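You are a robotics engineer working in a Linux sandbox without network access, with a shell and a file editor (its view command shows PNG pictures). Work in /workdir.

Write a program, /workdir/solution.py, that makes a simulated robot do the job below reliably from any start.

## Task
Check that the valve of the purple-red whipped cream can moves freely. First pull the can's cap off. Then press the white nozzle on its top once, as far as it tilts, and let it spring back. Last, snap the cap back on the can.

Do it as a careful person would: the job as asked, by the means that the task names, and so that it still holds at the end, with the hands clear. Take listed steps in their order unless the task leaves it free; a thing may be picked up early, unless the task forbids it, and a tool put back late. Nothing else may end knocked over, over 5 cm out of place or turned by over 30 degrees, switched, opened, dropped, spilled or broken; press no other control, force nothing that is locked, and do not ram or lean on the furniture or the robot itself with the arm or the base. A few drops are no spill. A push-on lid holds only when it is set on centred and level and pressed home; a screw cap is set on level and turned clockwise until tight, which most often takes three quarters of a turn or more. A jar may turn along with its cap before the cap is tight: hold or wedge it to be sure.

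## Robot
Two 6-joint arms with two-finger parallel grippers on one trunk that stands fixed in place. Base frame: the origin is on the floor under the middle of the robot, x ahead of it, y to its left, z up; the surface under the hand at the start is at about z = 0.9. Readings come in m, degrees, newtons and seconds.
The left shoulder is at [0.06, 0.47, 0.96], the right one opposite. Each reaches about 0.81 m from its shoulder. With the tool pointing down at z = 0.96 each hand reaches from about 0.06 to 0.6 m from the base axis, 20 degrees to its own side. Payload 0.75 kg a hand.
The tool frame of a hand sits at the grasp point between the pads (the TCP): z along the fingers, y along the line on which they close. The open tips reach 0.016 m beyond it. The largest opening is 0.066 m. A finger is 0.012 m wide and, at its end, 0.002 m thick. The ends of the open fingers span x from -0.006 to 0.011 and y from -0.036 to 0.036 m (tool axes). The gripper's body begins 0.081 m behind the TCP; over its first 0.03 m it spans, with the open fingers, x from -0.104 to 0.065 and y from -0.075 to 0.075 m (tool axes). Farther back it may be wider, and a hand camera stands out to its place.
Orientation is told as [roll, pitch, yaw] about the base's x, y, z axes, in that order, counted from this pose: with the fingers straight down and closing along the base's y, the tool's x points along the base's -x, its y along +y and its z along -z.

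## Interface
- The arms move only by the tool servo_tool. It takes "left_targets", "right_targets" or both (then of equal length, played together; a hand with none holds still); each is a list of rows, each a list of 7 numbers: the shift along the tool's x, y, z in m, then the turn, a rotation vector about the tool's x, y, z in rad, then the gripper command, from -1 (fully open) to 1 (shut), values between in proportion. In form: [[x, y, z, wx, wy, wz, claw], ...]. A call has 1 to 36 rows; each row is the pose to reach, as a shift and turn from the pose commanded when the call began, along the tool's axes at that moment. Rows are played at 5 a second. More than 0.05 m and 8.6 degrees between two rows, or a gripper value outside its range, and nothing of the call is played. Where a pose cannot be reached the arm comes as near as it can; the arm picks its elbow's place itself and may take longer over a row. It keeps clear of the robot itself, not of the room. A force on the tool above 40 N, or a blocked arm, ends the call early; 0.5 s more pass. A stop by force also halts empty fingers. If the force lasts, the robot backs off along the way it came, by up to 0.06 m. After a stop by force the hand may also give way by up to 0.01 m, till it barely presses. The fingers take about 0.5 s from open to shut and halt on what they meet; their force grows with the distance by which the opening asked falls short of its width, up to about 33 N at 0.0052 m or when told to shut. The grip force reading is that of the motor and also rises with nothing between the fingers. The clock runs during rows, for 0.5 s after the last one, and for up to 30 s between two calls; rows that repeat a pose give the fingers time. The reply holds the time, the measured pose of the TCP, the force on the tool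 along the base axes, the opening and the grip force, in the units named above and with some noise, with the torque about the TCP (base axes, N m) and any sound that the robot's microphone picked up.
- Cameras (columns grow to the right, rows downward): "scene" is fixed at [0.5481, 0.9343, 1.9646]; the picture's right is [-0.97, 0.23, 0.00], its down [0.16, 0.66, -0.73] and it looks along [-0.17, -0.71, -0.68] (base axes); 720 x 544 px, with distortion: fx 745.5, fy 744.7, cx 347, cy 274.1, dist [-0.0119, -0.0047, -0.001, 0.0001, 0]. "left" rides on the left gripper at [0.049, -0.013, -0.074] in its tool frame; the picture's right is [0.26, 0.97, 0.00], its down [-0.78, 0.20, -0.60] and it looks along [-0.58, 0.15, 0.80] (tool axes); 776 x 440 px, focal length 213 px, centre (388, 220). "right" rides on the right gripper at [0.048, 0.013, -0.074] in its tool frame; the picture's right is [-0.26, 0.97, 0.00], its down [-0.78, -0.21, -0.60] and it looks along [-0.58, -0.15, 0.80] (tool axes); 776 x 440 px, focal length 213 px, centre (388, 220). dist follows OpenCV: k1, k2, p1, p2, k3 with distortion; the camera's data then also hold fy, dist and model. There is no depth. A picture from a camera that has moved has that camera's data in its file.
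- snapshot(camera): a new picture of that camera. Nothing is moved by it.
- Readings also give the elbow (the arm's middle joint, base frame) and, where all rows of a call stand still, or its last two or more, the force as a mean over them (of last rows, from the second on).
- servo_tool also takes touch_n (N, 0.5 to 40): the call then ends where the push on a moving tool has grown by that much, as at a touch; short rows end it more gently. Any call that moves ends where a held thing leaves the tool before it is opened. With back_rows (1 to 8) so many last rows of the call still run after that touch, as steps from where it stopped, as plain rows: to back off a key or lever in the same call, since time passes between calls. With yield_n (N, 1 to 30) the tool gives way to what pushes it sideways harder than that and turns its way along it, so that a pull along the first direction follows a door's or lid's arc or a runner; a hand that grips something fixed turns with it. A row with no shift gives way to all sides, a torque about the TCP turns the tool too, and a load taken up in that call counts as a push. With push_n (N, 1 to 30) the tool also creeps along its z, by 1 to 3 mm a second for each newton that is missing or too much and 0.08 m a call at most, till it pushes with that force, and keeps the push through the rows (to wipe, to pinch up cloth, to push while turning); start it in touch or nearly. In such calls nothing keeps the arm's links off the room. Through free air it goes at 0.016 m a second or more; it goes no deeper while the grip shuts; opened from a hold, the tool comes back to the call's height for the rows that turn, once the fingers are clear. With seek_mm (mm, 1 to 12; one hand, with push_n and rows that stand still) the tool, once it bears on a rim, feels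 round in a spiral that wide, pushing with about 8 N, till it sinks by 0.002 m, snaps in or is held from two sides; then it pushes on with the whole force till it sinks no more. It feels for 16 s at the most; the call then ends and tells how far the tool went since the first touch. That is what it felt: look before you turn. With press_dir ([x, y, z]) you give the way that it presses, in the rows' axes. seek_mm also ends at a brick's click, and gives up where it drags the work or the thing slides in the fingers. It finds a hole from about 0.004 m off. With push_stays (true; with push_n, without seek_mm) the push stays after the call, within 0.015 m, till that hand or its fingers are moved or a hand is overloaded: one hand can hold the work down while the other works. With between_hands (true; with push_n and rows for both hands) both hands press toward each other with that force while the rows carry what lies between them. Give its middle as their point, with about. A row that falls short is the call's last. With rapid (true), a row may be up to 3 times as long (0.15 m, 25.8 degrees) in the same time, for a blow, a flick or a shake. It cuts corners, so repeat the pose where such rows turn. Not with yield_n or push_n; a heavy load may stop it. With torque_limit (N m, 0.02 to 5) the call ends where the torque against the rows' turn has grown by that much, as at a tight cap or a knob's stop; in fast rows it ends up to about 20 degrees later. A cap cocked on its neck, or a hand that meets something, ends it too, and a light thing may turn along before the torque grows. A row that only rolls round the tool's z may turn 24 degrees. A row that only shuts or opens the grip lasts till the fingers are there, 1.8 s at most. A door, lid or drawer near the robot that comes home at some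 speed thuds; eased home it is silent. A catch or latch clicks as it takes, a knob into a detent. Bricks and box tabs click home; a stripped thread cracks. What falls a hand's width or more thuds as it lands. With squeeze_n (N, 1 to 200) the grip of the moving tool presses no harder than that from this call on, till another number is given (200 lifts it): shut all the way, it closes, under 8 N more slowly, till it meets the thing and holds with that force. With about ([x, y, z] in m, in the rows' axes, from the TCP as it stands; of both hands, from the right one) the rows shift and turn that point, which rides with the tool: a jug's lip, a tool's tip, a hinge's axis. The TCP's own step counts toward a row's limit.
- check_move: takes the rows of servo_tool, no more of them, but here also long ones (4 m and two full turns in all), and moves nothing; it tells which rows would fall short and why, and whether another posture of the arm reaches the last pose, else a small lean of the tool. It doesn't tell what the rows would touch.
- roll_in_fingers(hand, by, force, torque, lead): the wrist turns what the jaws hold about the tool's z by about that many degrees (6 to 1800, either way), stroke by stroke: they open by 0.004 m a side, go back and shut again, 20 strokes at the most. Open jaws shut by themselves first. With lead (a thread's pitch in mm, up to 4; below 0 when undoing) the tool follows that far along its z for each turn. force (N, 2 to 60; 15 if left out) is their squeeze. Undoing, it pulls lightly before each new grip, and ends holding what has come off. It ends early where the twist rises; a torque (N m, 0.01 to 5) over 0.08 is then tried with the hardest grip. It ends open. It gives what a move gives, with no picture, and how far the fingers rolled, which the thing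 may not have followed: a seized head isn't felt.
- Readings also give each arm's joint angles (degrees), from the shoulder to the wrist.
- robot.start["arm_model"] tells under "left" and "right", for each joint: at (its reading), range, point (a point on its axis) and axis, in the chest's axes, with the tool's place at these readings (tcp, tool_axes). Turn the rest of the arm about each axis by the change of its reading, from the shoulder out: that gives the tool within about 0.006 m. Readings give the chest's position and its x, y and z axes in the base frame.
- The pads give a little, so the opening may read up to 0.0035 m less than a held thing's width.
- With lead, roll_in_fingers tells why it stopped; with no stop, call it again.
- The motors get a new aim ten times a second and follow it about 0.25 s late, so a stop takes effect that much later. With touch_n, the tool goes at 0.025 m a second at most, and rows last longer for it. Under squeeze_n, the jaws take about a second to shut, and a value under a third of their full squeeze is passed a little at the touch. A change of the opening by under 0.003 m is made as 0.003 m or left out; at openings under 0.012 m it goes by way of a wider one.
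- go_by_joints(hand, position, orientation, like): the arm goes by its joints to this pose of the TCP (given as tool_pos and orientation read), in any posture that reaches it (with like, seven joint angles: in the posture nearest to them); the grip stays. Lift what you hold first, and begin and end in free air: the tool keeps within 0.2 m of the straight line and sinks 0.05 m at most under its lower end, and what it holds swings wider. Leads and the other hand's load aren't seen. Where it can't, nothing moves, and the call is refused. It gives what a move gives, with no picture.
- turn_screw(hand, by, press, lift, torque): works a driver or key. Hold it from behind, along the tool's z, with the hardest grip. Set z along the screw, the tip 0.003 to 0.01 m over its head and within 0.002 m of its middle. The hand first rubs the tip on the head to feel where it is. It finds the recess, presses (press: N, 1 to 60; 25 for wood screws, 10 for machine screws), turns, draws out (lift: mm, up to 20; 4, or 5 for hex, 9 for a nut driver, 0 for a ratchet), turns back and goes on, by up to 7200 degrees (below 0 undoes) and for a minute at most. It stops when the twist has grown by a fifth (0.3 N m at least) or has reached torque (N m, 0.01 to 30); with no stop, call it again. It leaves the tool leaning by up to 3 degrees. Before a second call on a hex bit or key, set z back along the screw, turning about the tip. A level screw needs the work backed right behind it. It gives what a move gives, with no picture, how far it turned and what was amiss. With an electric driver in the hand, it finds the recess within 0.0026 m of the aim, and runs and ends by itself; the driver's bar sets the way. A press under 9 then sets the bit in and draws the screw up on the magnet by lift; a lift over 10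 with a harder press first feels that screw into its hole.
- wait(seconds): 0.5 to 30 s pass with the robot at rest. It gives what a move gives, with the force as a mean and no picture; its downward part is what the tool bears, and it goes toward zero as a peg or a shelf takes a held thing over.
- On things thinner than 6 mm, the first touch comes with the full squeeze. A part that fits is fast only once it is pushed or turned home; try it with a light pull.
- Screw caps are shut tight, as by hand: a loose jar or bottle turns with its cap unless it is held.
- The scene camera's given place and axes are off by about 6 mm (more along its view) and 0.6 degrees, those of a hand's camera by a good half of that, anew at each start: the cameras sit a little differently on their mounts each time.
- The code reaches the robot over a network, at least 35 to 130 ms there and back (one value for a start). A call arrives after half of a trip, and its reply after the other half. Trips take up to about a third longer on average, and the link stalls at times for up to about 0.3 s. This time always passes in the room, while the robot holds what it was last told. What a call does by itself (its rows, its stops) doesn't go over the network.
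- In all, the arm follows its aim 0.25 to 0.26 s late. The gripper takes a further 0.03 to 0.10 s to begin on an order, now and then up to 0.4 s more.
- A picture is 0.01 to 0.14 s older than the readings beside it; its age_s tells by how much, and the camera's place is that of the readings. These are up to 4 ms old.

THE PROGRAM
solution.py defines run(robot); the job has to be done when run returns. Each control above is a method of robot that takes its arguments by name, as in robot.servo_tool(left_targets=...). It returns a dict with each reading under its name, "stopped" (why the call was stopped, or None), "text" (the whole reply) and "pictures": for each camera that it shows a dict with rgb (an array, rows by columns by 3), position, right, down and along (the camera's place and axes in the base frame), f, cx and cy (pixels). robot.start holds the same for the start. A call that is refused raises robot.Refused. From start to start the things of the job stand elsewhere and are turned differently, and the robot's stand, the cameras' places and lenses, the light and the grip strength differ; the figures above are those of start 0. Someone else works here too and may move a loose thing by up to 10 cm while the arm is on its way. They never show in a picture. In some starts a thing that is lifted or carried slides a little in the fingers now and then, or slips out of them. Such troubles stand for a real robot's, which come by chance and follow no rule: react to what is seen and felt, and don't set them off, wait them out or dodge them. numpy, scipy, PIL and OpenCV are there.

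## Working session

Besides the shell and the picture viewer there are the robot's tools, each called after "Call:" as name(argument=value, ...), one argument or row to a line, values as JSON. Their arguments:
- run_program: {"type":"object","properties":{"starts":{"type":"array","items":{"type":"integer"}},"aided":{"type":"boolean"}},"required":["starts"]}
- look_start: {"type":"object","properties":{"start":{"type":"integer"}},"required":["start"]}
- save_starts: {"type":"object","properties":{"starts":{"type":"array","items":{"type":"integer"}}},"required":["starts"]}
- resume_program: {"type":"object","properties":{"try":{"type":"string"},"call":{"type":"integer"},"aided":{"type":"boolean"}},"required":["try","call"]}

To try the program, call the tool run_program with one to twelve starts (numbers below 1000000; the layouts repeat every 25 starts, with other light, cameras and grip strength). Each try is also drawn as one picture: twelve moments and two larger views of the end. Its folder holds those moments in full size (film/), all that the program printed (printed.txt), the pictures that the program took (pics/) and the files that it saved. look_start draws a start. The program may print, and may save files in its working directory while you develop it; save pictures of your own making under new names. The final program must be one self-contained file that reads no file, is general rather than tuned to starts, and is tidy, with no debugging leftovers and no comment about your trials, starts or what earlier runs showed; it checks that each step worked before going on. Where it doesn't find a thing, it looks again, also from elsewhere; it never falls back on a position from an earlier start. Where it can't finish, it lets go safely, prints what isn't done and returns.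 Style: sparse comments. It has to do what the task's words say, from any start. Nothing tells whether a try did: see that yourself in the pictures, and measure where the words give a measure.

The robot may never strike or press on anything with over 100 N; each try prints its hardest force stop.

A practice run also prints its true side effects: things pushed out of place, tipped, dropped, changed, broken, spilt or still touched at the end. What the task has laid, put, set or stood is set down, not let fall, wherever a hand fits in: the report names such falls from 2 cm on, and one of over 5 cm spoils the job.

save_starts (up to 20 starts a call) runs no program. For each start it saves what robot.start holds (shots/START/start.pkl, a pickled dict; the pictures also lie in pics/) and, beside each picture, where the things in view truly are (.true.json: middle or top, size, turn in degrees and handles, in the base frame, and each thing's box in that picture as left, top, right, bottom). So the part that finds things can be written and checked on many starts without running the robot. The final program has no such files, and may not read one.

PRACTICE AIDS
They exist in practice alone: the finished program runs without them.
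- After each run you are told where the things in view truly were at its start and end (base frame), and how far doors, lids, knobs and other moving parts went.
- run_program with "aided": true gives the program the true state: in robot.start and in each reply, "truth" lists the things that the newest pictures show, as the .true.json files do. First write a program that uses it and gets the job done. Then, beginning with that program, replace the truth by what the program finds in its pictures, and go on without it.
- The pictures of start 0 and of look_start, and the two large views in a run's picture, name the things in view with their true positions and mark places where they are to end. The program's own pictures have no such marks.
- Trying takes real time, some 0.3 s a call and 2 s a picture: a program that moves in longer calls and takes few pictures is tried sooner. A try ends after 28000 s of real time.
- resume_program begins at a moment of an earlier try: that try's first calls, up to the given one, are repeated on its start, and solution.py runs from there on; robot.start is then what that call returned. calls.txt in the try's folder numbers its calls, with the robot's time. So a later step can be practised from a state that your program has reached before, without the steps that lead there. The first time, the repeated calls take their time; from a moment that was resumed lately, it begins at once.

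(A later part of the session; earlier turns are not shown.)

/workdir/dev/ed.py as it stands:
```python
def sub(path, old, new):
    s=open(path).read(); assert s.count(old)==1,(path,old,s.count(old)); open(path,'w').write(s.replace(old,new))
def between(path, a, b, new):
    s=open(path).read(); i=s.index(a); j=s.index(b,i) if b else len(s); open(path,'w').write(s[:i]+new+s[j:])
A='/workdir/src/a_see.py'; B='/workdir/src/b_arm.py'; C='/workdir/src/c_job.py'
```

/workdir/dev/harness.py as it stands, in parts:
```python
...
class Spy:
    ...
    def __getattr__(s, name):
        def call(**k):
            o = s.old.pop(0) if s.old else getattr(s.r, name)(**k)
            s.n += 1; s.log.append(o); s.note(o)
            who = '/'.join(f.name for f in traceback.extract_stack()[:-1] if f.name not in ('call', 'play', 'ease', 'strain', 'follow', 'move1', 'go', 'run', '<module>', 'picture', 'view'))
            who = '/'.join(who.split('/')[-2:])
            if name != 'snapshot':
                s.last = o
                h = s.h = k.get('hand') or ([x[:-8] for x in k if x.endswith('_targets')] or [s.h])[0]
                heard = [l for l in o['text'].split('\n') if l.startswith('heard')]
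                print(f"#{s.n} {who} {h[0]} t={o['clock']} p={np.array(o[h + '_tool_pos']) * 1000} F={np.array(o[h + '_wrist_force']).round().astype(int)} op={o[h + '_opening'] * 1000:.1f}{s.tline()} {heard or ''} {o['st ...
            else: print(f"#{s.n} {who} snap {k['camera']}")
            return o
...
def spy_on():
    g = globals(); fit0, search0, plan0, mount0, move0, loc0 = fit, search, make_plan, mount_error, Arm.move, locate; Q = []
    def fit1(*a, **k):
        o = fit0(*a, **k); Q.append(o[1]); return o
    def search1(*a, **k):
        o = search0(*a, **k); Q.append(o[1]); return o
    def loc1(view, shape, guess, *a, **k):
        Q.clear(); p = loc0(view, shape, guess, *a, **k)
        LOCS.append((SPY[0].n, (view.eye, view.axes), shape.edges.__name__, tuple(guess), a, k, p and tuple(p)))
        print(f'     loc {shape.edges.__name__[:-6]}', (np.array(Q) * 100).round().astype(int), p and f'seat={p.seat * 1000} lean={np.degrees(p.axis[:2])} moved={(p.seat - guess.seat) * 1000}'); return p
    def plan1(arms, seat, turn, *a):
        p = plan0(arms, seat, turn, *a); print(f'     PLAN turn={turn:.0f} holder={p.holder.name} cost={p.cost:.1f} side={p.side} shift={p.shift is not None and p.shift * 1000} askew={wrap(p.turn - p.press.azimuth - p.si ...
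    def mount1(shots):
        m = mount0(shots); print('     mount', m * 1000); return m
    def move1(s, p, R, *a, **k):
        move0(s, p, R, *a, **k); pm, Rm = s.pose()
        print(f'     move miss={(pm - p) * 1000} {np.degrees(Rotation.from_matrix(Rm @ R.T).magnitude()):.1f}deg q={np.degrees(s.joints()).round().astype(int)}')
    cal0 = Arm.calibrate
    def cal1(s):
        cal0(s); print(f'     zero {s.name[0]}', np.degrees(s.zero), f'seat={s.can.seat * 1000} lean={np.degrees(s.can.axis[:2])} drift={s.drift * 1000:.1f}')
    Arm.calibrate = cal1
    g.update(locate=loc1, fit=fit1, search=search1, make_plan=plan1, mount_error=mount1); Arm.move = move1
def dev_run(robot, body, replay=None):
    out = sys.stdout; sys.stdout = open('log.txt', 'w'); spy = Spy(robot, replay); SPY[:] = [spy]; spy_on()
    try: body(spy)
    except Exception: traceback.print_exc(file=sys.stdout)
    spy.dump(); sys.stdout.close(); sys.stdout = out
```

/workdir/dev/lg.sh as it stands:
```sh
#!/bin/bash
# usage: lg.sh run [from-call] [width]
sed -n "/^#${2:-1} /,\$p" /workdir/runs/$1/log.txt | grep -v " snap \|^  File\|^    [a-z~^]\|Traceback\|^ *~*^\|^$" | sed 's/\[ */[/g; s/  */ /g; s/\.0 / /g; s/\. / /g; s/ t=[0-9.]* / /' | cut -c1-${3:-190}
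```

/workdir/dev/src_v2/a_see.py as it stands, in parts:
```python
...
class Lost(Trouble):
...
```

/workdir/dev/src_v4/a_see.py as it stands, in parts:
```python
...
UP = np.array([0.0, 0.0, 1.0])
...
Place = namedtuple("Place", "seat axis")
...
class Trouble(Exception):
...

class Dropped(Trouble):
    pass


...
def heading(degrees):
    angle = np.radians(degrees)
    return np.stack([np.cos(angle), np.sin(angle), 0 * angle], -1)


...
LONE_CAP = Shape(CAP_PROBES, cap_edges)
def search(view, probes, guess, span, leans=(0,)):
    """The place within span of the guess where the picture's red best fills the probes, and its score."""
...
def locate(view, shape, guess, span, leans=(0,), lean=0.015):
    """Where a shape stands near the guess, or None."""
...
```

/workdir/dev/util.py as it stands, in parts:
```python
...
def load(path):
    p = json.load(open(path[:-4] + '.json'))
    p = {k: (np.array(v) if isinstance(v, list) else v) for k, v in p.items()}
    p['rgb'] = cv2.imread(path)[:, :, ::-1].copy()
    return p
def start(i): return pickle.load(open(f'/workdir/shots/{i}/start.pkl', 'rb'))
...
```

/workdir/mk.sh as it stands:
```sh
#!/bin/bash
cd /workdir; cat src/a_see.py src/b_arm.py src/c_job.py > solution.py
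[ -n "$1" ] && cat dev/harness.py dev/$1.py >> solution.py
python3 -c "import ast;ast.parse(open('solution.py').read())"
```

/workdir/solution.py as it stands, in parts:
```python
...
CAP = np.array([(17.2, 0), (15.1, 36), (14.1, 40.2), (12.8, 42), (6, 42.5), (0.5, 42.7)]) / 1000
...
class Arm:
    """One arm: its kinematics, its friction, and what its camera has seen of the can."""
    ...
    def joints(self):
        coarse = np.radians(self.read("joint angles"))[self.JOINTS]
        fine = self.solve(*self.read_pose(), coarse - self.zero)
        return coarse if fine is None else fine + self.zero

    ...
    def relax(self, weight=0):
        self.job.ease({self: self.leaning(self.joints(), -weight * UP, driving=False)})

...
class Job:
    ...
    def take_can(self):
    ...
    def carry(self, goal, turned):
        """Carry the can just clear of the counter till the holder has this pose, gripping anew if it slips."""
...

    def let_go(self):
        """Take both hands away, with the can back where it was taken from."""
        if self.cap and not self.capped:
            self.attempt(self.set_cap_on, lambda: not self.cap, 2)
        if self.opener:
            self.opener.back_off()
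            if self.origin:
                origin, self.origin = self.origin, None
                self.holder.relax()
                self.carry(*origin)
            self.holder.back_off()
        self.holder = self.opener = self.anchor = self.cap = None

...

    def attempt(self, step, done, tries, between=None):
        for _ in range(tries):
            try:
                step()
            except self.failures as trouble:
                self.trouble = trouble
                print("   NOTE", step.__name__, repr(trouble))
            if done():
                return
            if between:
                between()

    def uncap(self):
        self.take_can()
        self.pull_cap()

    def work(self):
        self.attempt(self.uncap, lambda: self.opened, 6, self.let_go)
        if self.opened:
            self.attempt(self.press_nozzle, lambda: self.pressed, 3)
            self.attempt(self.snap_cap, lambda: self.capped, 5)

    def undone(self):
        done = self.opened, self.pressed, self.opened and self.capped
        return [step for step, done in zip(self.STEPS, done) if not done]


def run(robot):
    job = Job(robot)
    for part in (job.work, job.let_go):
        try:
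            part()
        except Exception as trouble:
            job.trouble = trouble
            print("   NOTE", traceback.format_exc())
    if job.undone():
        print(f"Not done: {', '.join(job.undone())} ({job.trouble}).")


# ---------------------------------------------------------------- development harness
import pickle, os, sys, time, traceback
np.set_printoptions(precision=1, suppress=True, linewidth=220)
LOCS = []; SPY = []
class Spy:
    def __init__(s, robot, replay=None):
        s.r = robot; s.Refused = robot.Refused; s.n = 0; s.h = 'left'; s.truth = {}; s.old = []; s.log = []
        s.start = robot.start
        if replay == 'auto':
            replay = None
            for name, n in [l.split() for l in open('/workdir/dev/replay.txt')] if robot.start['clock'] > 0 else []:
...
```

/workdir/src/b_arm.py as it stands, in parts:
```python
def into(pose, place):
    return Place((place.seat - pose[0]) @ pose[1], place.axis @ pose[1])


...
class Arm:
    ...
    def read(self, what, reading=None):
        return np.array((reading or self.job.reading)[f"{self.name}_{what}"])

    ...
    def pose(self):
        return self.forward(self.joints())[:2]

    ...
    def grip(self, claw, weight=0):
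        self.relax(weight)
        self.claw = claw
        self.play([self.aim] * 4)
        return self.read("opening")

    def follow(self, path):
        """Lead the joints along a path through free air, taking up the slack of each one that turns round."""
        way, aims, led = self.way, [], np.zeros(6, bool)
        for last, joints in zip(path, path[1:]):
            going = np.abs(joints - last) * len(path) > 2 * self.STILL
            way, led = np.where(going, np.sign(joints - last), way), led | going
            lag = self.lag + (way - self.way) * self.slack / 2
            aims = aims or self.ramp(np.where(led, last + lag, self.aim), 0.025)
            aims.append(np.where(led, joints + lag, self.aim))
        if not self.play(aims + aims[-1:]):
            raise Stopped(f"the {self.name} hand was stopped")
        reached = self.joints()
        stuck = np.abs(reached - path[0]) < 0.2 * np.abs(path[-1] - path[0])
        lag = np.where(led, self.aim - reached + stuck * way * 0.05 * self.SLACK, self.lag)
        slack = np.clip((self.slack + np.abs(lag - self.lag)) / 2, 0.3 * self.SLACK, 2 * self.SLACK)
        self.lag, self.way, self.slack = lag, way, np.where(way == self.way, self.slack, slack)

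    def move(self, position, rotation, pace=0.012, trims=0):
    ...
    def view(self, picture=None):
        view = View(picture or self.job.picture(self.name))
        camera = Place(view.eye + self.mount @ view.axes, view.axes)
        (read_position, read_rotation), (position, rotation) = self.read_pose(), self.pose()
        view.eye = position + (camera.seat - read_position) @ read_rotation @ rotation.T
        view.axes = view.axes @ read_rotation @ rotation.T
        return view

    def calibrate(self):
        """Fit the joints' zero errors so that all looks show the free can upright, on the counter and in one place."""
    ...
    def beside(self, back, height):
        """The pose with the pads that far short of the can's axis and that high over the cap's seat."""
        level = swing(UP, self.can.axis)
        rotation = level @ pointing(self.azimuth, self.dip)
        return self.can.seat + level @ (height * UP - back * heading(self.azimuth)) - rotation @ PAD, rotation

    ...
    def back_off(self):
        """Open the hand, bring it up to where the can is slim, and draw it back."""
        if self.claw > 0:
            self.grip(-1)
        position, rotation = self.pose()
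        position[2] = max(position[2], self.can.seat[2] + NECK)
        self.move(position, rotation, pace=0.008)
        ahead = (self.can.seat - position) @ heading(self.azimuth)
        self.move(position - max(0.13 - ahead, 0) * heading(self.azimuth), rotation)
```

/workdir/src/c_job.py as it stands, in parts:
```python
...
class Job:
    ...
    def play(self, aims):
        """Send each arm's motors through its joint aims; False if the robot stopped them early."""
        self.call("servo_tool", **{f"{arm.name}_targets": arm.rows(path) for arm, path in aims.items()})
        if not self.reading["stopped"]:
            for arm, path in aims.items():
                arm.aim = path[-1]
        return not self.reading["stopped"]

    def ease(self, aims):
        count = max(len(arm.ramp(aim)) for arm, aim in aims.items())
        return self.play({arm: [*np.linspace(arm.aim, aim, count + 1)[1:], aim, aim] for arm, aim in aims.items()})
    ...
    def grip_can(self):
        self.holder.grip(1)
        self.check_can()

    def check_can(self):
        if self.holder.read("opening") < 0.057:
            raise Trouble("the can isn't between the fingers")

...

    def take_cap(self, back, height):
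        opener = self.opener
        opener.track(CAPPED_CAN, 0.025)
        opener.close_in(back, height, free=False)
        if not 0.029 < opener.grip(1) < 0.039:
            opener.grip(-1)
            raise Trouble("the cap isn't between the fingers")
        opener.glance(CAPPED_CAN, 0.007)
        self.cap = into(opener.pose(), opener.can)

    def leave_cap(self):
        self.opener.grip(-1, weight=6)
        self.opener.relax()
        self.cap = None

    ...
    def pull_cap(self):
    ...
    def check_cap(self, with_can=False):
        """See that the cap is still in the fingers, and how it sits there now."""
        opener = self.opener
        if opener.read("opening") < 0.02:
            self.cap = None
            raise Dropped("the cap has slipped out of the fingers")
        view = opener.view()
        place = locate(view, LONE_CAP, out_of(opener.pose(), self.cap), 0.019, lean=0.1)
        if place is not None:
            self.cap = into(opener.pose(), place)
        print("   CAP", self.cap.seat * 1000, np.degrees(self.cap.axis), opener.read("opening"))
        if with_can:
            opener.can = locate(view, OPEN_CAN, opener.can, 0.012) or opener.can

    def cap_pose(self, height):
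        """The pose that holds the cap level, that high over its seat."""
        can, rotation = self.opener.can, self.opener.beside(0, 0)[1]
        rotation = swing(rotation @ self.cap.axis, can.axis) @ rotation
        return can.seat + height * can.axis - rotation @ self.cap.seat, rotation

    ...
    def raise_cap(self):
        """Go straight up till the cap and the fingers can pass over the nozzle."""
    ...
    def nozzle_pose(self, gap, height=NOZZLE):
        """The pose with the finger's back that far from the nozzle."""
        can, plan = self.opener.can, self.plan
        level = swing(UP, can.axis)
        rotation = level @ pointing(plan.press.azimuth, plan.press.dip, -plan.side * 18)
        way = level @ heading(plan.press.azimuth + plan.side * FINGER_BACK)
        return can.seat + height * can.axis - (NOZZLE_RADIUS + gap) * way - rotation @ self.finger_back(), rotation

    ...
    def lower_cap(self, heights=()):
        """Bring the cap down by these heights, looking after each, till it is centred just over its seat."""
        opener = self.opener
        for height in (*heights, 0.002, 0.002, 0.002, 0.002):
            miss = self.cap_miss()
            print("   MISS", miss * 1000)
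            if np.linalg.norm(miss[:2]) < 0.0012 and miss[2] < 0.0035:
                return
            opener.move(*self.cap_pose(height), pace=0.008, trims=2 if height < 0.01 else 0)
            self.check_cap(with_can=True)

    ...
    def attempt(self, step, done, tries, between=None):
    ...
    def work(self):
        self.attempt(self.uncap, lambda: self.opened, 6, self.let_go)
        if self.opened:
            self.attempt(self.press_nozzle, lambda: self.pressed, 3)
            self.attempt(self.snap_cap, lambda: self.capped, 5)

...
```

```bash
cd /workdir && cat > dev/pq.py <<'E'
import sys,re,glob,numpy as np
for d in sorted(sum((glob.glob(f'/workdir/runs/{a}*') for a in sys.argv[1:]),[])):
    out=[];cur=''
    for l in open(d+'/log.txt'):
        if 'tilt_nozzle' in l and ' F=' in l:
            F=np.linalg.norm([float(x) for x in re.search(r'F=\[([^]]*)\]',l).group(1).split()])
            n=re.search(r'noz=([-0-9.]+),([-0-9.]+)',l)
            cur=f"F{F:.0f}"+(f" n{float(n.group(1)):.1f}/{float(n.group(2)):.0f}" if n else '')+('*' if 'click' in l else '')+(' STOP' if 'stopped' in l else '')
        if 'PUSH' in l:
            v=[float(x) for x in re.search(r'\[([^]]*)\]',l).group(1).split()]
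            f=int(l.split()[1])
            if f>=6: out.append(f"{f}:{v[0]:.1f},{v[1]:.0f},{v[2]:.0f} {cur}")
    print(d.split('/')[-1],' | '.join(out))
E
python3 dev/pq.py 036 037 038 039
```

```text
036_start43 6:0.9,-3,-0 F10 n4.1/0 | 8:2.0,-2,-0 F13 n5.6/-1 | 10:3.0,-2,0 F13 n7.2/-0 | 12:3.7,-2,0 F8 n8.5/1* | 14:5.5,-1,1 F13 n9.7/0 | 16:6.8,-2,1 F14 n11.8/2 | 18:6.9,-2,1 F20 n11.9/2 | 20:7.5,-3,1 F16 n13.3/3 | 22:8.4,-4,1 F21 n14.0/4 | 24:8.3,-4,1 F22 n14.0/5 | 26:8.3,-4,1 F22 n14.0/6
037_start39 6:2.2,-1,2 F13 n2.9/0 | 8:3.6,-1,2 F12 n5.5/-0 | 10:5.6,-0,2 F17 n8.7/-1* | 12:6.8,-0,2 F12 n10.6/-0 | 14:6.9,-0,2 F15 n10.8/0 | 16:7.8,-1,2 F15 n12.2/1 | 18:8.6,-1,2 F19 n13.6/1 | 20:8.7,-1,2 F18 n14.0/2 | 22:8.9,-1,2 F22 n14.0/2
038_start29 6:3.2,-1,0 F29 n5.6/-0 | 8:4.1,-0,0 F25 n6.7/-1 | 10:4.8,-1,0 F29 n7.8/-1 | 12:5.7,-0,0 F27 n9.6/-1* | 14:7.0,0,-0 F20 n11.7/-2 | 16:7.3,0,-0 F27 n12.2/-2 | 18:8.3,0,-0 F14 n14.0/-2 | 20:8.4,0,-0 F21 n14.0/-2 | 22:2.8,1,0 F6 n4.1/-4 STOP
039_start28 6:3.8,0,2 F20 n5.4/1 | 8:4.3,-0,1 F26 n7.0/0 | 10:5.2,0,0 F16 n8.8/0* | 12:5.8,-1,1 F20 n10.3/2 | 14:7.1,-1,1 F19 n11.7/2 | 16:7.4,-1,1 F18 n12.2/2 | 18:7.8,-0,1 F23 n12.8/1 | 20:8.4,-0,1 F22 n14.0/1 | 22:8.4,-0,1 F31 n14.0/1 | 24:8.4,-0,1 F30 n14.0/1
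```

```bash
cd /workdir && cat > dev/sz.py <<'E'
import sys,re,glob,numpy as np
np.set_printoptions(precision=1,suppress=True)
num=lambda s:np.array([float(x) for x in s.split()])
for d in sorted(sum((glob.glob(f'/workdir/runs/{a}_*') for a in sys.argv[1:]),[])):
    L=open(d+'/log.txt').read().splitlines(); out=''; last=None; prev=''; n=0
    for l in L:
        if 'loc cap' in l and 'lean' in l: cl=num(re.search(r'lean=\[([^]]*)',l).group(1))
        if 'loc body' in l and 'lean' in l: bl=num(re.search(r'lean=\[([^]]*)',l).group(1))
        if 'MISS' in l: last=num(re.search(r'\[([^]]*)',l).group(1)); n+=1
        if l.startswith('#') and ' snap ' not in l:
            who=l.split()[1]
            if who=='leave_cap/grip' and last is not None and 'push' not in prev: out+=f" set({n}) r{np.linalg.norm(last[:2]):.1f} z{last[2]:.1f} t{np.linalg.norm(cl-bl):.0f};"; n=0
            if 'push_home' in who.split('/')[-1]:
                if 'push' not in prev: out+=f" push({n}) r{np.linalg.norm(last[:2]):.1f} z{last[2]:.1f} t{np.linalg.norm(cl-bl):.0f} F"
                out+=f" {num(re.search(r'F=.([^]]*)',l).group(1))[2]:.0f}"+('* ' if 'snap' in l.split('op=')[1] else ''); n=0
            if who!='grip/relax': prev=who
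    print(d.split('start')[1],out)
E
python3 dev/sz.py 028 035
```

```text
25  set(6) r0.7 z1.5 t0; push(1) r0.2 z1.3 t1 F 0 14 22* 
26  set(3) r0.7 z0.9 t1; push(1) r0.8 z0.9 t2 F 2 8 15 19 19* 
27  set(4) r0.1 z0.9 t1; push(1) r0.2 z0.9 t1 F 9 8 13 22* 
28  set(4) r0.2 z2.1 t1; push(1) r0.6 z0.8 t2 F 7 14 20* 
29  set(3) r0.5 z3.1 t3; push(1) r0.8 z-1.5 t6 F 10 12 24 25 35 1 set(5) r0.3 z1.3 t3; push(1) r0.6 z0.7 t0 F 1 18 21 19* 
30  set(3) r0.0 z3.4 t1; push(1) r0.8 z1.2 t2 F 6 10 12 17* 
31  set(4) r0.6 z1.4 t3; push(4) r0.4 z1.9 t3 F 6 15 19* 
32  set(6) r1.5 z2.3 t1; push(1) r0.1 z1.0 t1 F 2 18* 
33  set(3) r0.4 z2.8 t0; push(1) r0.2 z1.2 t2 F 3 15 22 21* 
34  set(3) r1.0 z3.0 t1; push(1) r0.6 z1.5 t1 F 10 19 19* 
35  set(4) r0.5 z2.4 t5; push(1) r0.7 z1.4 t1 F 6 8 15 21* 
36  set(4) r1.1 z2.2 t2; push(1) r0.4 z0.6 t1 F 1 18 20* 
37  set(5) r0.6 z2.2 t4; push(2) r0.7 z1.6 t4 F 5 5 21* 
38  set(5) r0.9 z1.8 t0; push(1) r0.6 z0.7 t1 F 9 15 20 26* 
39  set(3) r1.1 z2.1 t3; push(1) r0.8 z0.7 t2 F 0 4 16 15* 
40  set(3) r0.3 z3.0 t1; push(2) r0.2 z1.8 t1 F 6 10 18* 
41  set(4) r0.9 z1.4 t1; push(1) r0.6 z0.6 t0 F 7 18 19 31* 
42  set(4) r0.5 z1.3 t1; push(2) r0.4 z2.4 t2 F 8 6* 
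43  set(5) r0.8 z2.2 t6; push(1) r0.4 z0.6 t0 F 5 19 27* 
44  set(3) r0.6 z1.6 t6; push(1) r0.3 z-0.6 t2 F 6 22 26 26 0 set(6) r1.1 z2.8 t2; push(4) r2.8 z3.2 t6 F 9 10 set(7) r0.5 z0.0 t3; push(4) r0.9 z1.9 t3 F -6 12* 
45  set(3) r0.1 z3.2 t1; push(1) r0.2 z0.8 t1 F 0 15 19 19 28* 
46  set(4) r1.1 z1.3 t4; push(1) r1.1 z1.3 t3 F 7 20 24 25* 
47  set(4) r0.2 z0.9 t0; push(1) r0.4 z1.4 t1 F 2 9 21 22* 
48  set(5) r0.7 z2.4 t2; push(2) r0.2 z1.9 t3 F 6 14 24 24* 
```

```bash
cd /workdir && python3 - <<'E'
exec(open('/workdir/dev/ed.py').read())
sub(A,'''class Dropped(Trouble):
    pass
''','''class Lost(Exception):
    pass
''')
sub(B,'''        """Open the hand, bring it up to where the can is slim, and draw it back."""
        if self.claw > 0:
            self.grip(-1)
''','''        """Let go, bring the hand up to where the can is slim, and draw it back."""
        if self.claw > 0 and not self.empty():
            self.grip(-1)
''')
sub(B,'''        self.move(position - max(0.13 - ahead, 0) * heading(self.azimuth), rotation)''','''        self.move(position - max(0.13 - ahead, 0) * heading(self.azimuth), rotation)
        if self.claw > 0:
            self.grip(-1)''')
sub(B,'''    def follow(self, path):''','''    def empty(self):
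        return self.read("opening") < 0.02

    def follow(self, path):''')
sub(C,'''                arm.aim = path[-1]
        return not''','''                arm.aim = path[-1]
        if self.cap and self.opener.empty():
            self.cap = None
            raise Trouble("the cap has slipped out of the fingers")
        return not''')
sub(C,'''    def take_cap(self, back, height):
        opener = self.opener
''','''    def find_cap(self):
        """A cap that has slipped out can be taken again if it has come down on the can."""
        opener = self.opener
        opener.back_off()
        for back, height in ((0.11, 0.05), (0.07, 0.025)):
            opener.move(*opener.beside(back, height))
            if locate(opener.view(), LONE_CAP, opener.can, 0.015) is not None:
                return
        raise Lost("the cap has fallen down")

    def take_cap(self, back, height):
        opener = self.opener
        if opener.empty():
            self.find_cap()
            back = 0.04
''')
sub(C,'''        """See that the cap is still in the fingers, and how it sits there now."""
        opener = self.opener
        if opener.read("opening") < 0.02:
            self.cap = None
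            raise Dropped("the cap has slipped out of the fingers")
''','''        """See how the cap sits in the fingers now."""
        opener = self.opener
''')
sub(C,'''        self.check_can()
        self.raise_cap()
        opener.move(*self.nozzle_pose(0.016, OVER''','''        self.check_can()
        if not self.cap:
            self.pull_cap()
        self.raise_cap()
        opener.move(*self.nozzle_pose(0.016, OVER''')
sub(C,"if np.linalg.norm(miss[:2]) < 0.0012 and miss[2] < 0.0035:","if np.linalg.norm(miss[:2]) < 0.0012 and 0 < miss[2] < 0.0035:")
sub(C,"lambda: self.capped, 5)","lambda: self.capped, 6)")
E
grep -n "Dropped" src/*.py; sed -n '/def tug/,/def check_cap/p' src/c_job.py
```

```text
    def tug(self, forces):
        """Pull ever harder, till the cap comes off or the fingers slide up it."""
        opener = self.opener
        joints, start = opener.joints(), opener.pose()[0]
        for force in forces:
            stopped = not self.strain(joints, force * opener.can.axis, -max(force + 2, 16) * UP)
            if stopped or not self.capped or (opener.pose()[0] - start)[2] > 0.008:
                break
        self.call("wait", seconds=0.5)
        if self.capped:
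            self.check_cap(with_can=True)
            self.capped = self.cap_miss()[2] < 0.004

    def pull_cap(self):
        for back, lower in ((0.04, 0), (0, 0.002), (0, 0.004)):
            self.take_cap(back, PULL_GRIP - lower)
            self.tug((8, 12, 16, 20, 24, 28))
            if not self.capped:
                self.opened = True
                return
            self.leave_cap()
        raise Trouble("the cap doesn't come off")

    def check_cap(self, with_can=False):
```

```bash
cd /workdir && python3 - <<'E'
exec(open('/workdir/dev/ed.py').read())
sub(C,'''            if not self.capped:
                self.opened = True
                return
            self.leave_cap()
        raise Trouble("the cap doesn't come off")''','''            if not self.capped:
                return
            self.leave_cap()
        raise Trouble("the cap doesn't come off")''')
sub(C,'''        self.attempt(self.uncap, lambda: self.opened, 6, self.let_go)
        if self.opened:
''','''        self.attempt(self.uncap, lambda: not self.capped, 6, self.let_go)
        self.opened = not self.capped
        if self.opened:
''')
E
cat > dev/x4.py <<'E'
run0 = run
def body(robot):
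    x = robot.start['right_tool_pos']; case = int(open('/workdir/dev/case.txt').read().split()[0]) if False else None
    cases = dict(l.split() for l in open('/workdir/dev/cases.txt'))
    case = cases.get(os.path.basename(os.getcwd()).split('start')[-1]) if 'start' in os.getcwd() else None
    print('CASE', case, os.getcwd())
    survey0, press0, lower0 = Job.survey, Job.press_nozzle, Job.lower_cap; left = [1]
    def survey(s):
        seat, turn = survey0(s)
        if case in ('far', 'near') and left:
            left.pop(); d = np.array([0.03, 0.075, 0]) if case == 'far' else np.array([-0.02, -0.02, 0])
            for a in s.arms:
                a.can = Place(a.can.seat + d, a.can.axis)
                j, seen = a.looks[-1]; a.looks[-1] = j, into(a.pose(), a.can); a.looks.pop(); a.calibrate()
            seat = seat + d
        return seat, turn
    def slip(s):
        left.pop(); cap, s.cap = s.cap, None; o = s.opener
        o.grip(-1); p, R = o.pose(); o.move(p + 0.05 * UP, R); o.grip(1); s.cap = cap
    def press(s):
        if case == 'early' and left:
            s.opener.move(*s.cap_pose(0.008)); slip(s)
        if case == 'floor' and left:
            s.raise_cap(); p, R = s.opener.pose(); s.opener.move(p - 0.06 * heading(s.opener.azimuth), R); slip(s)
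        press0(s)
    def lower(s, heights=()):
        if case == 'late' and left:
            s.opener.move(*s.cap_pose(0.015)); slip(s)
        lower0(s, heights)
    Job.survey, Job.press_nozzle, Job.lower_cap = survey, press, lower
    run0(robot)
def run(robot): dev_run(robot, body)
E
printf '49 far\n50 near\n51 early\n52 floor\n53 late\n' > dev/cases.txt; head -c 600 runs/035_start37/printed.txt; grep -rn "getcwd\|cwd" dev/*.py | head -3; ls runs/035_start37
```

```text
dev/x4.py:5:    case = cases.get(os.path.basename(os.getcwd()).split('start')[-1]) if 'start' in os.getcwd() else None
dev/x4.py:6:    print('CASE', case, os.getcwd())
calls.txt
film
film.png
locs.pkl
log.txt
pics
printed.txt
solution.py
spy.pkl
```

```bash
cd /workdir && python3 - <<'E'
s=open('dev/x4.py').read()
a=s.index("    x = robot.start"); b=s.index("    survey0, press0")
s=s[:a]+'''    case = None
    for name, c in (l.split() for l in open('/workdir/dev/cases.txt')):
        o = pickle.load(open(f'/workdir/runs/{name}/spy.pkl', 'rb'))[0]
        if np.allclose(o['left_tool_pos'] + o['right_tool_pos'], list(robot.start['left_tool_pos']) + list(robot.start['right_tool_pos']), atol=3e-4): case = c
    print('   NOTE CASE', case)
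'''+s[b:]
open('dev/x4.py','w').write(s)
E
printf '035_start37 far\n035_start38 near\n035_start46 early\n035_start48 floor\n035_start44 late\n' > dev/cases.txt; ./mk.sh x4
```

```text
(no output)
```

Call:
run_program(
  starts=[37,38,46,48,44],
)

```text
start 37: the program ran to its end; ended at 208 s after 194 calls; force stops 0; side effects: none; picture: runs/040_start37/film.png
truly, at the start (base frame, m): whipped cream can middle [0.435, -0.062, 0.984], turned 47.0 degrees; can cap middle [0.435, -0.062, 1.088], turned 47.0 degrees; measuring jug middle [0.425, 0.54, 0.972], turned -80.0 degrees; kitchen scale tare button middle [0.548, 0.449, 0.919], slid to -0.0 (shut 0.0, open 0.002); kitchen scale middle [0.63, 0.51, 0.909], turned -86.0 degrees
truly, at the end (base frame, m): whipped cream can middle [0.432, -0.058, 0.984], turned 45.0 degrees; can cap middle [0.432, -0.058, 1.088], turned 55.0 degrees; banana slice middle [0.767, -0.248, 0.931], turned -120.0 degrees
truly, parts that move: kitchen scale tare button slides from 0 (shut) to 2 (open) mm: -0 at the start, -0 to -0 on the way, -0 at the end; cream nozzle turns from 0 (shut) to 14 (open) degrees: 0 at the start, 0 to 14 on the way, 0 at the end; valve stem turns from -14 (shut) to 14 (open) degrees: 0 at the start, -5.4 to 1.5 on the way, -0 at the end

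start 38: the program ran to its end; ended at 173 s after 164 calls; force stops 1, the hardest at 40 N; side effects: none; picture: runs/040_start38/film.png
truly, at the start (base frame, m): whipped cream can middle [0.42, -0.001, 0.984], turned 59.0 degrees; can cap middle [0.42, -0.001, 1.088], turned 59.0 degrees; measuring jug middle [0.375, 0.59, 0.972], turned -80.0 degrees; kitchen scale tare button middle [0.498, 0.499, 0.919], slid to -0.0 (shut 0.0, open 0.002); kitchen scale middle [0.58, 0.56, 0.909], turned -86.0 degrees
truly, at the end (base frame, m): whipped cream can middle [0.42, 0.0, 0.984], turned 57.0 degrees; can cap middle [0.42, 0.0, 1.088], turned 53.0 degrees; banana slice middle [0.751, -0.159, 0.936], turned 159.0 degrees; glass of banana pudding middle [0.765, -0.077, 0.98], turned -92.0 degrees; stemless glass middle [0.67, 0.34, 0.96], turned -92.0 degrees; embossed plate middle [0.752, -0.224, 0.929], turned -78.0 degrees; banana slice middle [0.768, -0.218, 0.939], turned 99.0 degrees; banana slice middle [0.78, -0.154, 0.94], turned -10.0 degrees; banana slice middle [0.776, -0.184, 0.932], turned 74.0 degrees; banana slice middle [0.778, -0.216, 0.94], turned -81.0 degrees; banana slice middle [0.778, -0.248, 0.946], turned -93.0 degrees; banana slice middle [0.776, -0.25, 0.939], turned -176.0 degrees
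truly, parts that move: kitchen scale tare button slides from 0 (shut) to 2 (open) mm: -0 at the start, -0 to -0 on the way, -0 at the end; cream nozzle turns from 0 (shut) to 14 (open) degrees: -0 at the start, -0 to 14 on the way, 0 at the end; valve stem turns from -14 (shut) to 14 (open) degrees: 0 at the start, -0.6 to 2.1 on the way, -0 at the end

start 46: the program ran to its end; ended at 165 s after 151 calls; force stops 0; side effects: none; picture: runs/040_start46/film.png
truly, at the start (base frame, m): whipped cream can middle [0.358, -0.022, 0.984], turned -6.0 degrees; can cap middle [0.358, -0.022, 1.088], turned -6.0 degrees
truly, at the end (base frame, m): whipped cream can middle [0.359, -0.021, 0.984], turned -5.0 degrees; can cap middle [0.359, -0.021, 1.088], turned -6.0 degrees; banana slice middle [0.685, -0.198, 0.937], turned 74.0 degrees; banana slice middle [0.697, -0.169, 0.934], turned -38.0 degrees
truly, parts that move: cream nozzle turns from 0 (shut) to 14 (open) degrees: -0 at the start, -0 to 14 on the way, 0 at the end; valve stem turns from -14 (shut) to 14 (open) degrees: -0 at the start, -2.1 to 1.3 on the way, -0 at the end

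start 48: the program ran to its end; ended at 157 s after 127 calls; force stops 0; side effects: none; picture: runs/040_start48/film.png
truly, at the start (base frame, m): whipped cream can middle [0.394, 0.096, 0.984], turned -176.0 degrees; can cap middle [0.394, 0.096, 1.088], turned -176.0 degrees; stand mixer beater middle [0.67, -0.56, 1.031], turned to 0.0 degrees (shut 0.0, open 180.0); mixer bowl middle [0.67, -0.578, 1.016], turned -90.0 degrees
truly, at the end (base frame, m): whipped cream can middle [0.393, 0.097, 0.984], turned -176.0 degrees; cream nozzle middle [0.393, 0.097, 1.083], turned to 0.0 degrees (shut 0.0, open 14.0); valve stem middle [0.393, 0.097, 1.068], turned to 0.0 degrees (shut -14.0, open 14.0); banana slice middle [0.685, -0.148, 0.937], turned 74.0 degrees; banana slice middle [0.697, -0.119, 0.934], turned -38.0 degrees; banana slice middle [0.717, -0.098, 0.931], turned -120.0 degrees; banana slice middle [0.716, -0.146, 0.931], turned 46.0 degrees; banana slice middle [0.716, -0.176, 0.939], turned -150.0 degrees
truly, parts that move: stand mixer beater turns from 0 (shut) to 180 (open) degrees: 0 at the start, 0 to 0 on the way, 0 at the end; cream nozzle turns from 0 (shut) to 14 (open) degrees: 0 at the start, -0.4 to 0.7 on the way, 0 at the end; valve stem turns from -14 (shut) to 14 (open) degrees: -0 at the start, -0.5 to 0.3 on the way, 0 at the end

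start 44: the program ran to its end; ended at 185 s after 158 calls; force stops 0; side effects: none; picture: runs/040_start44/film.png
truly, at the start (base frame, m): whipped cream can middle [0.422, 0.001, 0.984], turned 31.0 degrees; can cap middle [0.422, 0.001, 1.088], turned 31.0 degrees; kitchen scale tare button middle [0.448, 0.749, 0.919], slid to -0.0 (shut 0.0, open 0.002); stemless glass middle [0.62, 0.59, 0.96], turned -92.0 degrees; measuring jug middle [0.325, 0.84, 0.972], turned -80.0 degrees
truly, at the end (base frame, m): whipped cream can middle [0.424, 0.002, 0.984], turned 28.0 degrees; can cap middle [0.424, 0.002, 1.088], turned 21.0 degrees; banana slice middle [0.635, 0.002, 0.937], turned 74.0 degrees; banana slice middle [0.647, 0.031, 0.934], turned -38.0 degrees; banana slice middle [0.666, -0.026, 0.939], turned -150.0 degrees; banana slice middle [0.667, 0.052, 0.931], turned -120.0 degrees; banana slice middle [0.666, 0.004, 0.931], turned 46.0 degrees; banana slice middle [0.697, -0.021, 0.932], turned 129.0 degrees; banana slice middle [0.701, 0.091, 0.936], turned 159.0 degrees; glass of banana pudding middle [0.715, 0.173, 0.98], turned -92.0 degrees; embossed plate middle [0.702, 0.026, 0.929], turned -78.0 degrees; banana slice middle [0.727, -0.03, 0.934], turned -65.0 degrees; banana slice middle [0.718, 0.032, 0.939], turned 99.0 degrees; banana slice middle [0.728, 0.002, 0.946], turned -93.0 degrees; banana slice middle [0.726, 0.0, 0.939], turned -176.0 degrees; banana slice middle [0.73, 0.096, 0.94], turned -10.0 degrees
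truly, parts that move: kitchen scale tare button slides from 0 (shut) to 2 (open) mm: -0 at the start, -0 to -0 on the way, -0 at the end; stand mixer beater turns from 0 (shut) to 180 (open) degrees: 0 at the start, 0 to 0 on the way, 0 at the end; cream nozzle turns from 0 (shut) to 14 (open) degrees: -0 at the start, -0 to 14 on the way, 0 at the end; valve stem turns from -14 (shut) to 14 (open) degrees: -0 at the start, -1.1 to 5.6 on the way, 0 at the end
```

```bash
cd /workdir && grep -h "NOTE\|Not done\|Lost\|Error" runs/040_*/log.txt | cut -c1-160; python3 dev/sz.py 040
```

```text
   NOTE CASE far
   NOTE uncap Trouble('the can has been moved')
   NOTE snap_cap Trouble("the cap doesn't snap on")
   NOTE CASE near
   NOTE snap_cap Trouble("the cap doesn't snap on")
   NOTE CASE late
   NOTE snap_cap Trouble('the cap has slipped out of the fingers')
   NOTE snap_cap Trouble("the cap doesn't snap on")
   NOTE CASE early
   NOTE press Trouble('the cap has slipped out of the fingers')
   NOTE CASE floor
   NOTE press Trouble('the cap has slipped out of the fingers')
   NOTE press Trouble("the cap isn't between the fingers")
   NOTE press Trouble("the cap isn't between the fingers")
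   NOTE snap_cap Trouble("the cap isn't between the fingers")
   NOTE snap_cap Trouble("the cap isn't between the fingers")
   NOTE snap_cap Trouble("the cap isn't between the fingers")
   NOTE snap_cap Trouble("the cap isn't between the fingers")
   NOTE snap_cap Trouble("the cap isn't between the fingers")
   NOTE snap_cap Trouble("the cap isn't between the fingers")
Not done: press the nozzle, snap the cap back on (the cap isn't between the fingers).
37  set(6) r1.8 z3.0 t1; push(2) r0.9 z2.5 t5 F 8 set(4) r0.7 z2.1 t1; push(3) r0.6 z0.3 t0 F -1 7 14 23* 
38  set(4) r0.7 z0.8 t1; push(2) r0.8 z1.1 t3 F 1 14 16 25 30 36 1 set(4) r0.9 z3.3 t2; push(1) r0.4 z0.6 t1 F 10 13 20 28* 
44  push(5) r1.7 z-0.6 t3 F 0 10 21 27 30 33 37 set(4) r1.1 z3.2 t2; push(1) r1.0 z1.6 t0 F 0 16 22 18* 
46  set(6) r3.5 z0.1 t4; push(2) r1.1 z1.6 t3 F 0 18 18 26 29* 
48 
```

```bash
cd /workdir && grep -A3 "find_cap" runs/040_start48/log.txt runs/040_start46/log.txt runs/040_start44/log.txt -h | grep "loc cap" | cut -c1-140; n=$(grep -m1 "set_cap_on/move" runs/040_start38/log.txt | cut -d' ' -f1 | tr -d '#'); dev/lg.sh 040_start38 $n 120 | head -62; grep "zero" runs/040_start38/log.txt | tail -3 | cut -c1-140;  grep "zero" runs/035_start38/log.txt | tail -3 | cut -c1-140
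```

```text
     loc cap [44 34 41 41 56] seat=[ 420.4   72.  1052.1] lean=[ 0.4 -0. ] moved=[ 26.5 -24.  -12.3]
     loc cap [96 96 96 96 96] seat=[ 359.2  -19.6 1064.8] lean=[1.3 1.4] moved=[-0.3 -0.8 -0.5]
     loc cap [97 86 86 86 86] seat=[ 418.2    6.4 1064.2] lean=[1.1 0.1] moved=[-2.5  1.3 -0.5]
#86 set_cap_on/move l p=[413.7 2.6 1150.4] F=[11 -15 5] op=34.3 
#87 set_cap_on/move l p=[412 -0.6 1147.9] F=[-10 12 -7] op=34.3 
 move miss=[-1.9 0.1 0.8] 0.8deg q=[51 11 80 16 30 -23]
 loc cap [91 90 90 90 90] seat=[418.6 -1.7 1125.1] lean=[-1.3 4.4] moved=[0.2 -0.6 0.5]
 CAP [12.4 -0.1 12.8] [-47.5 -0.8 -32.1] 0.0343
 MISS [-2 3.5 56.2]
#89 lower_cap/move l p=[414.6 -4.4 1113.9] F=[2 -2 7] op=34.3 
 move miss=[-0.4 -2 2.3] 0.5deg q=[51 12 84 17 24 -23]
 loc cap [92 88 88 88 88] seat=[419.7 -5.8 1091 ] lean=[-0.4 4 ] moved=[-0.4 0 -0.2]
 CAP [12.7 -0.4 12.7] [-47.7 -0.9 -31.7] 0.0343
 loc body [55 80 80 80 80] seat=[418.8 -1.6 1062.6] lean=[-0.1 2.3] moved=[-1.8 3.5 -6.3]
 MISS [0.9 -4.2 28.4]
#91 lower_cap/move l p=[414.6 -0 1088.7] F=[2 -3 6] op=34.3 
#92 lower_cap/move l p=[415.4 -0.7 1091 ] F=[0 1 3] op=34.3 
#93 lower_cap/move l p=[415.3 -0.8 1090.5] F=[0 -1 5] op=34.3 
 move miss=[1.1 -0.3 1 ] 0.4deg q=[51 12 87 18 22 -25]
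 loc cap [93 68 68 68 86] seat=[419.6 -1.5 1067.5] lean=[0.4 2.5] moved=[-0.2 0.4 -0.1]
 CAP [13 -0.4 12.4] [-48 -0.5 -31.3] 0.0343
 loc body [76 85 85 85 85] seat=[418.2 -1.7 1061.8] lean=[0.6 1.2] moved=[-0.5 -0.1 -0.8]
 MISS [1.4 0.2 5.7]
#95 lower_cap/move l p=[413.8 -0.8 1085.6] F=[-10 12 -4] op=34.3 
#96 lower_cap/move l p=[413.8 -1 1085.6] F=[-9 13 -6] op=34.3 
#97 lower_cap/move l p=[413.7 -1.3 1085.6] F=[-11 13 -7] op=34.3 
 move miss=[0.1 0.3 -1.1] 0.7deg q=[51 13 86 14 24 -22]
 loc cap [92 87 87 87 87] seat=[418.7 -1.4 1062.8] lean=[-0 1.3] moved=[0.5 -0.2 0.1]
 CAP [12.7 -0.2 12.7] [-47.4 -0.8 -32.1] 0.0343
 loc body [78 86 86 86 86] seat=[418.8 -2.1 1061.9] lean=[0.8 0.8] moved=[0.6 -0.4 0.1]
 MISS [-0.2 0.7 0.8]
#99 grip/relax l p=[413.7 -1.3 1085.3] F=[4 -3 8] op=34.3 
#100 leave_cap/grip l p=[413.3 0.2 1080.9] F=[-3 5 1] op=66 
#101 leave_cap/relax l p=[412.2 -0 1079.9] F=[3 -4 3] op=66 
 loc can [85 83 83 83 83] seat=[418.8 -1.5 1062 ] lean=[0.4 1.1] moved=[-0.1 0.6 0.1]
#103 close_in/move l p=[412.8 -0.9 1084.8] F=[1 0 -8] op=66 
#104 close_in/move l p=[412.7 -0.8 1088 ] F=[2 0 -7] op=66 
#105 close_in/move l p=[412.2 -1.3 1090.4] F=[1 0 -8] op=66 
 move miss=[-0.5 -0.7 0.6] 0.4deg q=[51 13 86 13 25 -21]
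 loc can [84 81 81 81 81] seat=[418.5 -2.1 1062.8] lean=[0.3 1.1] moved=[-0.2 -0.6 0.8]
#107 grip/relax l p=[412 -1.1 1090.3] F=[0 2 -4] op=66 
#108 take_cap/grip l p=[412 -1.2 1090.5] F=[7 -7 4] op=33 
 loc can [81 76 76 76 76] seat=[418 -2.1 1062.6] lean=[-0.2 1 ] moved=[-0.5 -0 -0.2]
 loc cap [93 82 82 82 82] seat=[417.1 -1 1062.4] lean=[1.3 -1.6] moved=[-0.9 1.1 -0.1]
 CAP [17.2 -0.4 15.5] [-49 -0.4 -29.7] 0.033
 loc body [77 85 85 85 85] seat=[418.4 -2.4 1062.1] lean=[0.3 0.8] moved=[0.4 -0.3 -0.5]
 MISS [-1.3 1.4 0.4]
#111 lower_cap/move l p=[412.3 -1.7 1093.5] F=[11 -14 3] op=33 
#112 lower_cap/move l p=[415 0 1090.8] F=[-6 5 -1] op=33 
#113 lower_cap/move l p=[412.4 -2.4 1091.2] F=[-2 3 2] op=33 
 move miss=[-1.1 -1.2 -0.9] 0.6deg q=[51 12 87 16 21 -25]
 loc cap [92 79 77 79 77] seat=[417.6 -3.6 1062.7] lean=[-1 2.5] moved=[0.3 -0.1 -0.4]
 CAP [17.4 -0.2 15.9] [-47.7 -0.3 -31.7] 0.033
 loc body [76 90 90 90 90] seat=[417.7 -2.8 1061.6] lean=[0.8 0.5] moved=[-0.7 -0.3 -0.4]
 MISS [-0.2 -0.8 1.1]
#115 snap_cap/push_home l p=[411.7 -2.3 1090.2] F=[-2 1 1] op=33 
 MISS [-0.9 -0.7 0.1]
#116 snap_cap/push_home l p=[411.4 -2.7 1087.8] F=[2 -2 14] op=33 
 MISS [-1.3 -1 -2.4]
#117 snap_cap/push_home l p=[411.2 -3.2 1087.5] F=[0 3 16] op=32.6 
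 MISS [-1.4 -1.5 -2.7]
#118 snap_cap/push_home l p=[411.2 -3.4 1087.2] F=[7 -2 25] op=32.6 
 MISS [-1.3 -1.7 -3 ]
#119 snap_cap/push_home l p=[410.9 -3.7 1086.3] F=[8 -2 30] op=32.6 
 MISS [-1.5 -1.9 -3.8]
     zero r [ 0.4 -0.4  0.3 -0.2 -2.3  1.4] seat=[ 409.6   10.7 1058.7] lean=[1. 1.] drift=28.7
     zero r [ 0.4 -0.5  0.2 -0.1 -2.4  1.3] seat=[ 411.2   10.4 1060.7] lean=[0.9 1.2] drift=27.2
     zero r [ 0.4 -0.5  0.2 -0.  -2.5  1.2] seat=[ 411.3   10.1 1061.6] lean=[0.7 1. ] drift=26.4
     zero r [ 0.   0.8  0.2  3.  -3.4 -1.7] seat=[ 429.9   18.9 1061.9] lean=[-2.  -1.2] drift=7.7
     zero r [ 0.2 -0.  -0.6  1.6 -1.  -0.2] seat=[ 419.5    9.4 1060.1] lean=[0.4 0.9] drift=15.3
     zero r [ 0.2  0.1  0.   2.5 -2.5 -1.1] seat=[ 419.1    8.3 1059.4] lean=[0.3 0.8] drift=15.4
```

```bash
cd /workdir && python3 - <<'E'
import re
exec(open('/workdir/dev/ed.py').read())
s=open(C).read(); s=re.sub(r'^ *print\("   [A-Z]+.*\n','',s,flags=re.M); open(C,'w').write(s)
sub(C,'''            if locate(opener.view(), LONE_CAP, opener.can, 0.015) is not None:
                return
''','''            place = locate(opener.view(), LONE_CAP, opener.can, 0.015)
            if place is not None and np.linalg.norm(place.seat - opener.can.seat) < 0.012:
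                return
''')
between(C,"    def let_go(self):","    def find_cap(",'''    def put_back(self):
        self.holder.relax()
        self.carry(*self.origin)

    def let_go(self):
        """Take both hands away, with the cap on the can and the can back where it was taken from."""
        if self.cap and not self.capped:
            self.attempt(self.set_cap_on, 2, done=lambda: not self.cap)
        if self.opener:
            self.attempt(self.opener.back_off, 2)
            if self.origin:
                self.attempt(self.put_back, 2)
            self.attempt(self.holder.back_off, 2)
        self.holder = self.opener = self.anchor = self.origin = self.cap = None

''')
s=open(C).read(); s=s[:s.index("    def attempt(")]+'''    def uncap(self):
        self.take_can()
        self.pull_cap()

    def attempt(self, step, tries, done=None, between=None):
        for _ in range(tries):
            try:
                return step()
            except self.failures as trouble:
                self.trouble = trouble
            if done and done():
                return
            if between:
                between()

    def work(self):
        self.attempt(self.uncap, 6, done=lambda: not self.capped, between=self.let_go)
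        self.opened = not self.capped
        if self.opened:
            self.attempt(self.press_nozzle, 3, done=lambda: self.pressed)
            self.attempt(self.snap_cap, 6, done=lambda: self.capped)

    def undone(self):
        done = self.opened, self.pressed, self.opened and self.capped
        return [step for step, done in zip(self.STEPS, done) if not done]


def run(robot):
    job = Job(robot)
    try:
        job.work()
    except Exception as trouble:
        job.trouble = trouble
    job.let_go()
    if job.undone():
        print(f"Not done: {', '.join(job.undone())} ({job.trouble}).")
'''
open(C,'w').write(s)
sub('/workdir/dev/harness.py',"    Arm.calibrate = cal1\n",'''    Arm.calibrate = cal1
    check0, miss0, past0, attempt0, work0 = Job.check_cap, Job.cap_miss, Job.past_touch, Job.attempt, Job.work
    def check1(s, *a, **k):
        check0(s, *a, **k); print("   CAP", s.cap.seat * 1000, np.degrees(s.cap.axis), s.opener.read("opening"))
    def miss1(s):
        m = miss0(s)
        if sys._getframe(1).f_code.co_name in ('lower_cap', 'push_home'): print("   MISS", m * 1000)
        return m
    def past1(s):
        off = past0(s); v = sys._getframe(1).f_locals
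        if 'force' in v: print("   PUSH", v['force'], np.array([off @ v['way'], (off - v['line']) @ np.cross(UP, v['way']), off @ s.opener.can.axis]) * 1000, np.degrees(s.opener.joints() - v['before']), s.holder.read("wrist_force"), (v['anchor'] - s.holder.pose()[0]) * 1000)
        return off
    def noted(step):
        def step1(*a):
            try: return step(*a)
            except Exception as e:
                print("   NOTE", step.__name__, repr(e), '' if isinstance(e, (Trouble, Lost)) else traceback.format_exc()); raise
        return step1
    Job.check_cap, Job.cap_miss, Job.past_touch, Job.work = check1, miss1, past1, noted(work0)
    Job.attempt = lambda s, step, *a, **k: attempt0(s, noted(step), *a, **k)
''')
sub('/workdir/dev/harness.py',"'picture', 'view'))","'picture', 'view', 'step1', 'attempt', '<lambda>'))")
E
grep -n "print" src/*.py; ./mk.sh; awk 'length>120{print FILENAME": "FNR": "length}' src/*.py; python3 -m pyflakes solution.py; ./mk.sh x1
```

```text
src/c_job.py:454:        print(f"Not done: {', '.join(job.undone())} ({job.trouble}).")
src/c_job.py: 41: 122
python3.13: No module named pyflakes
```

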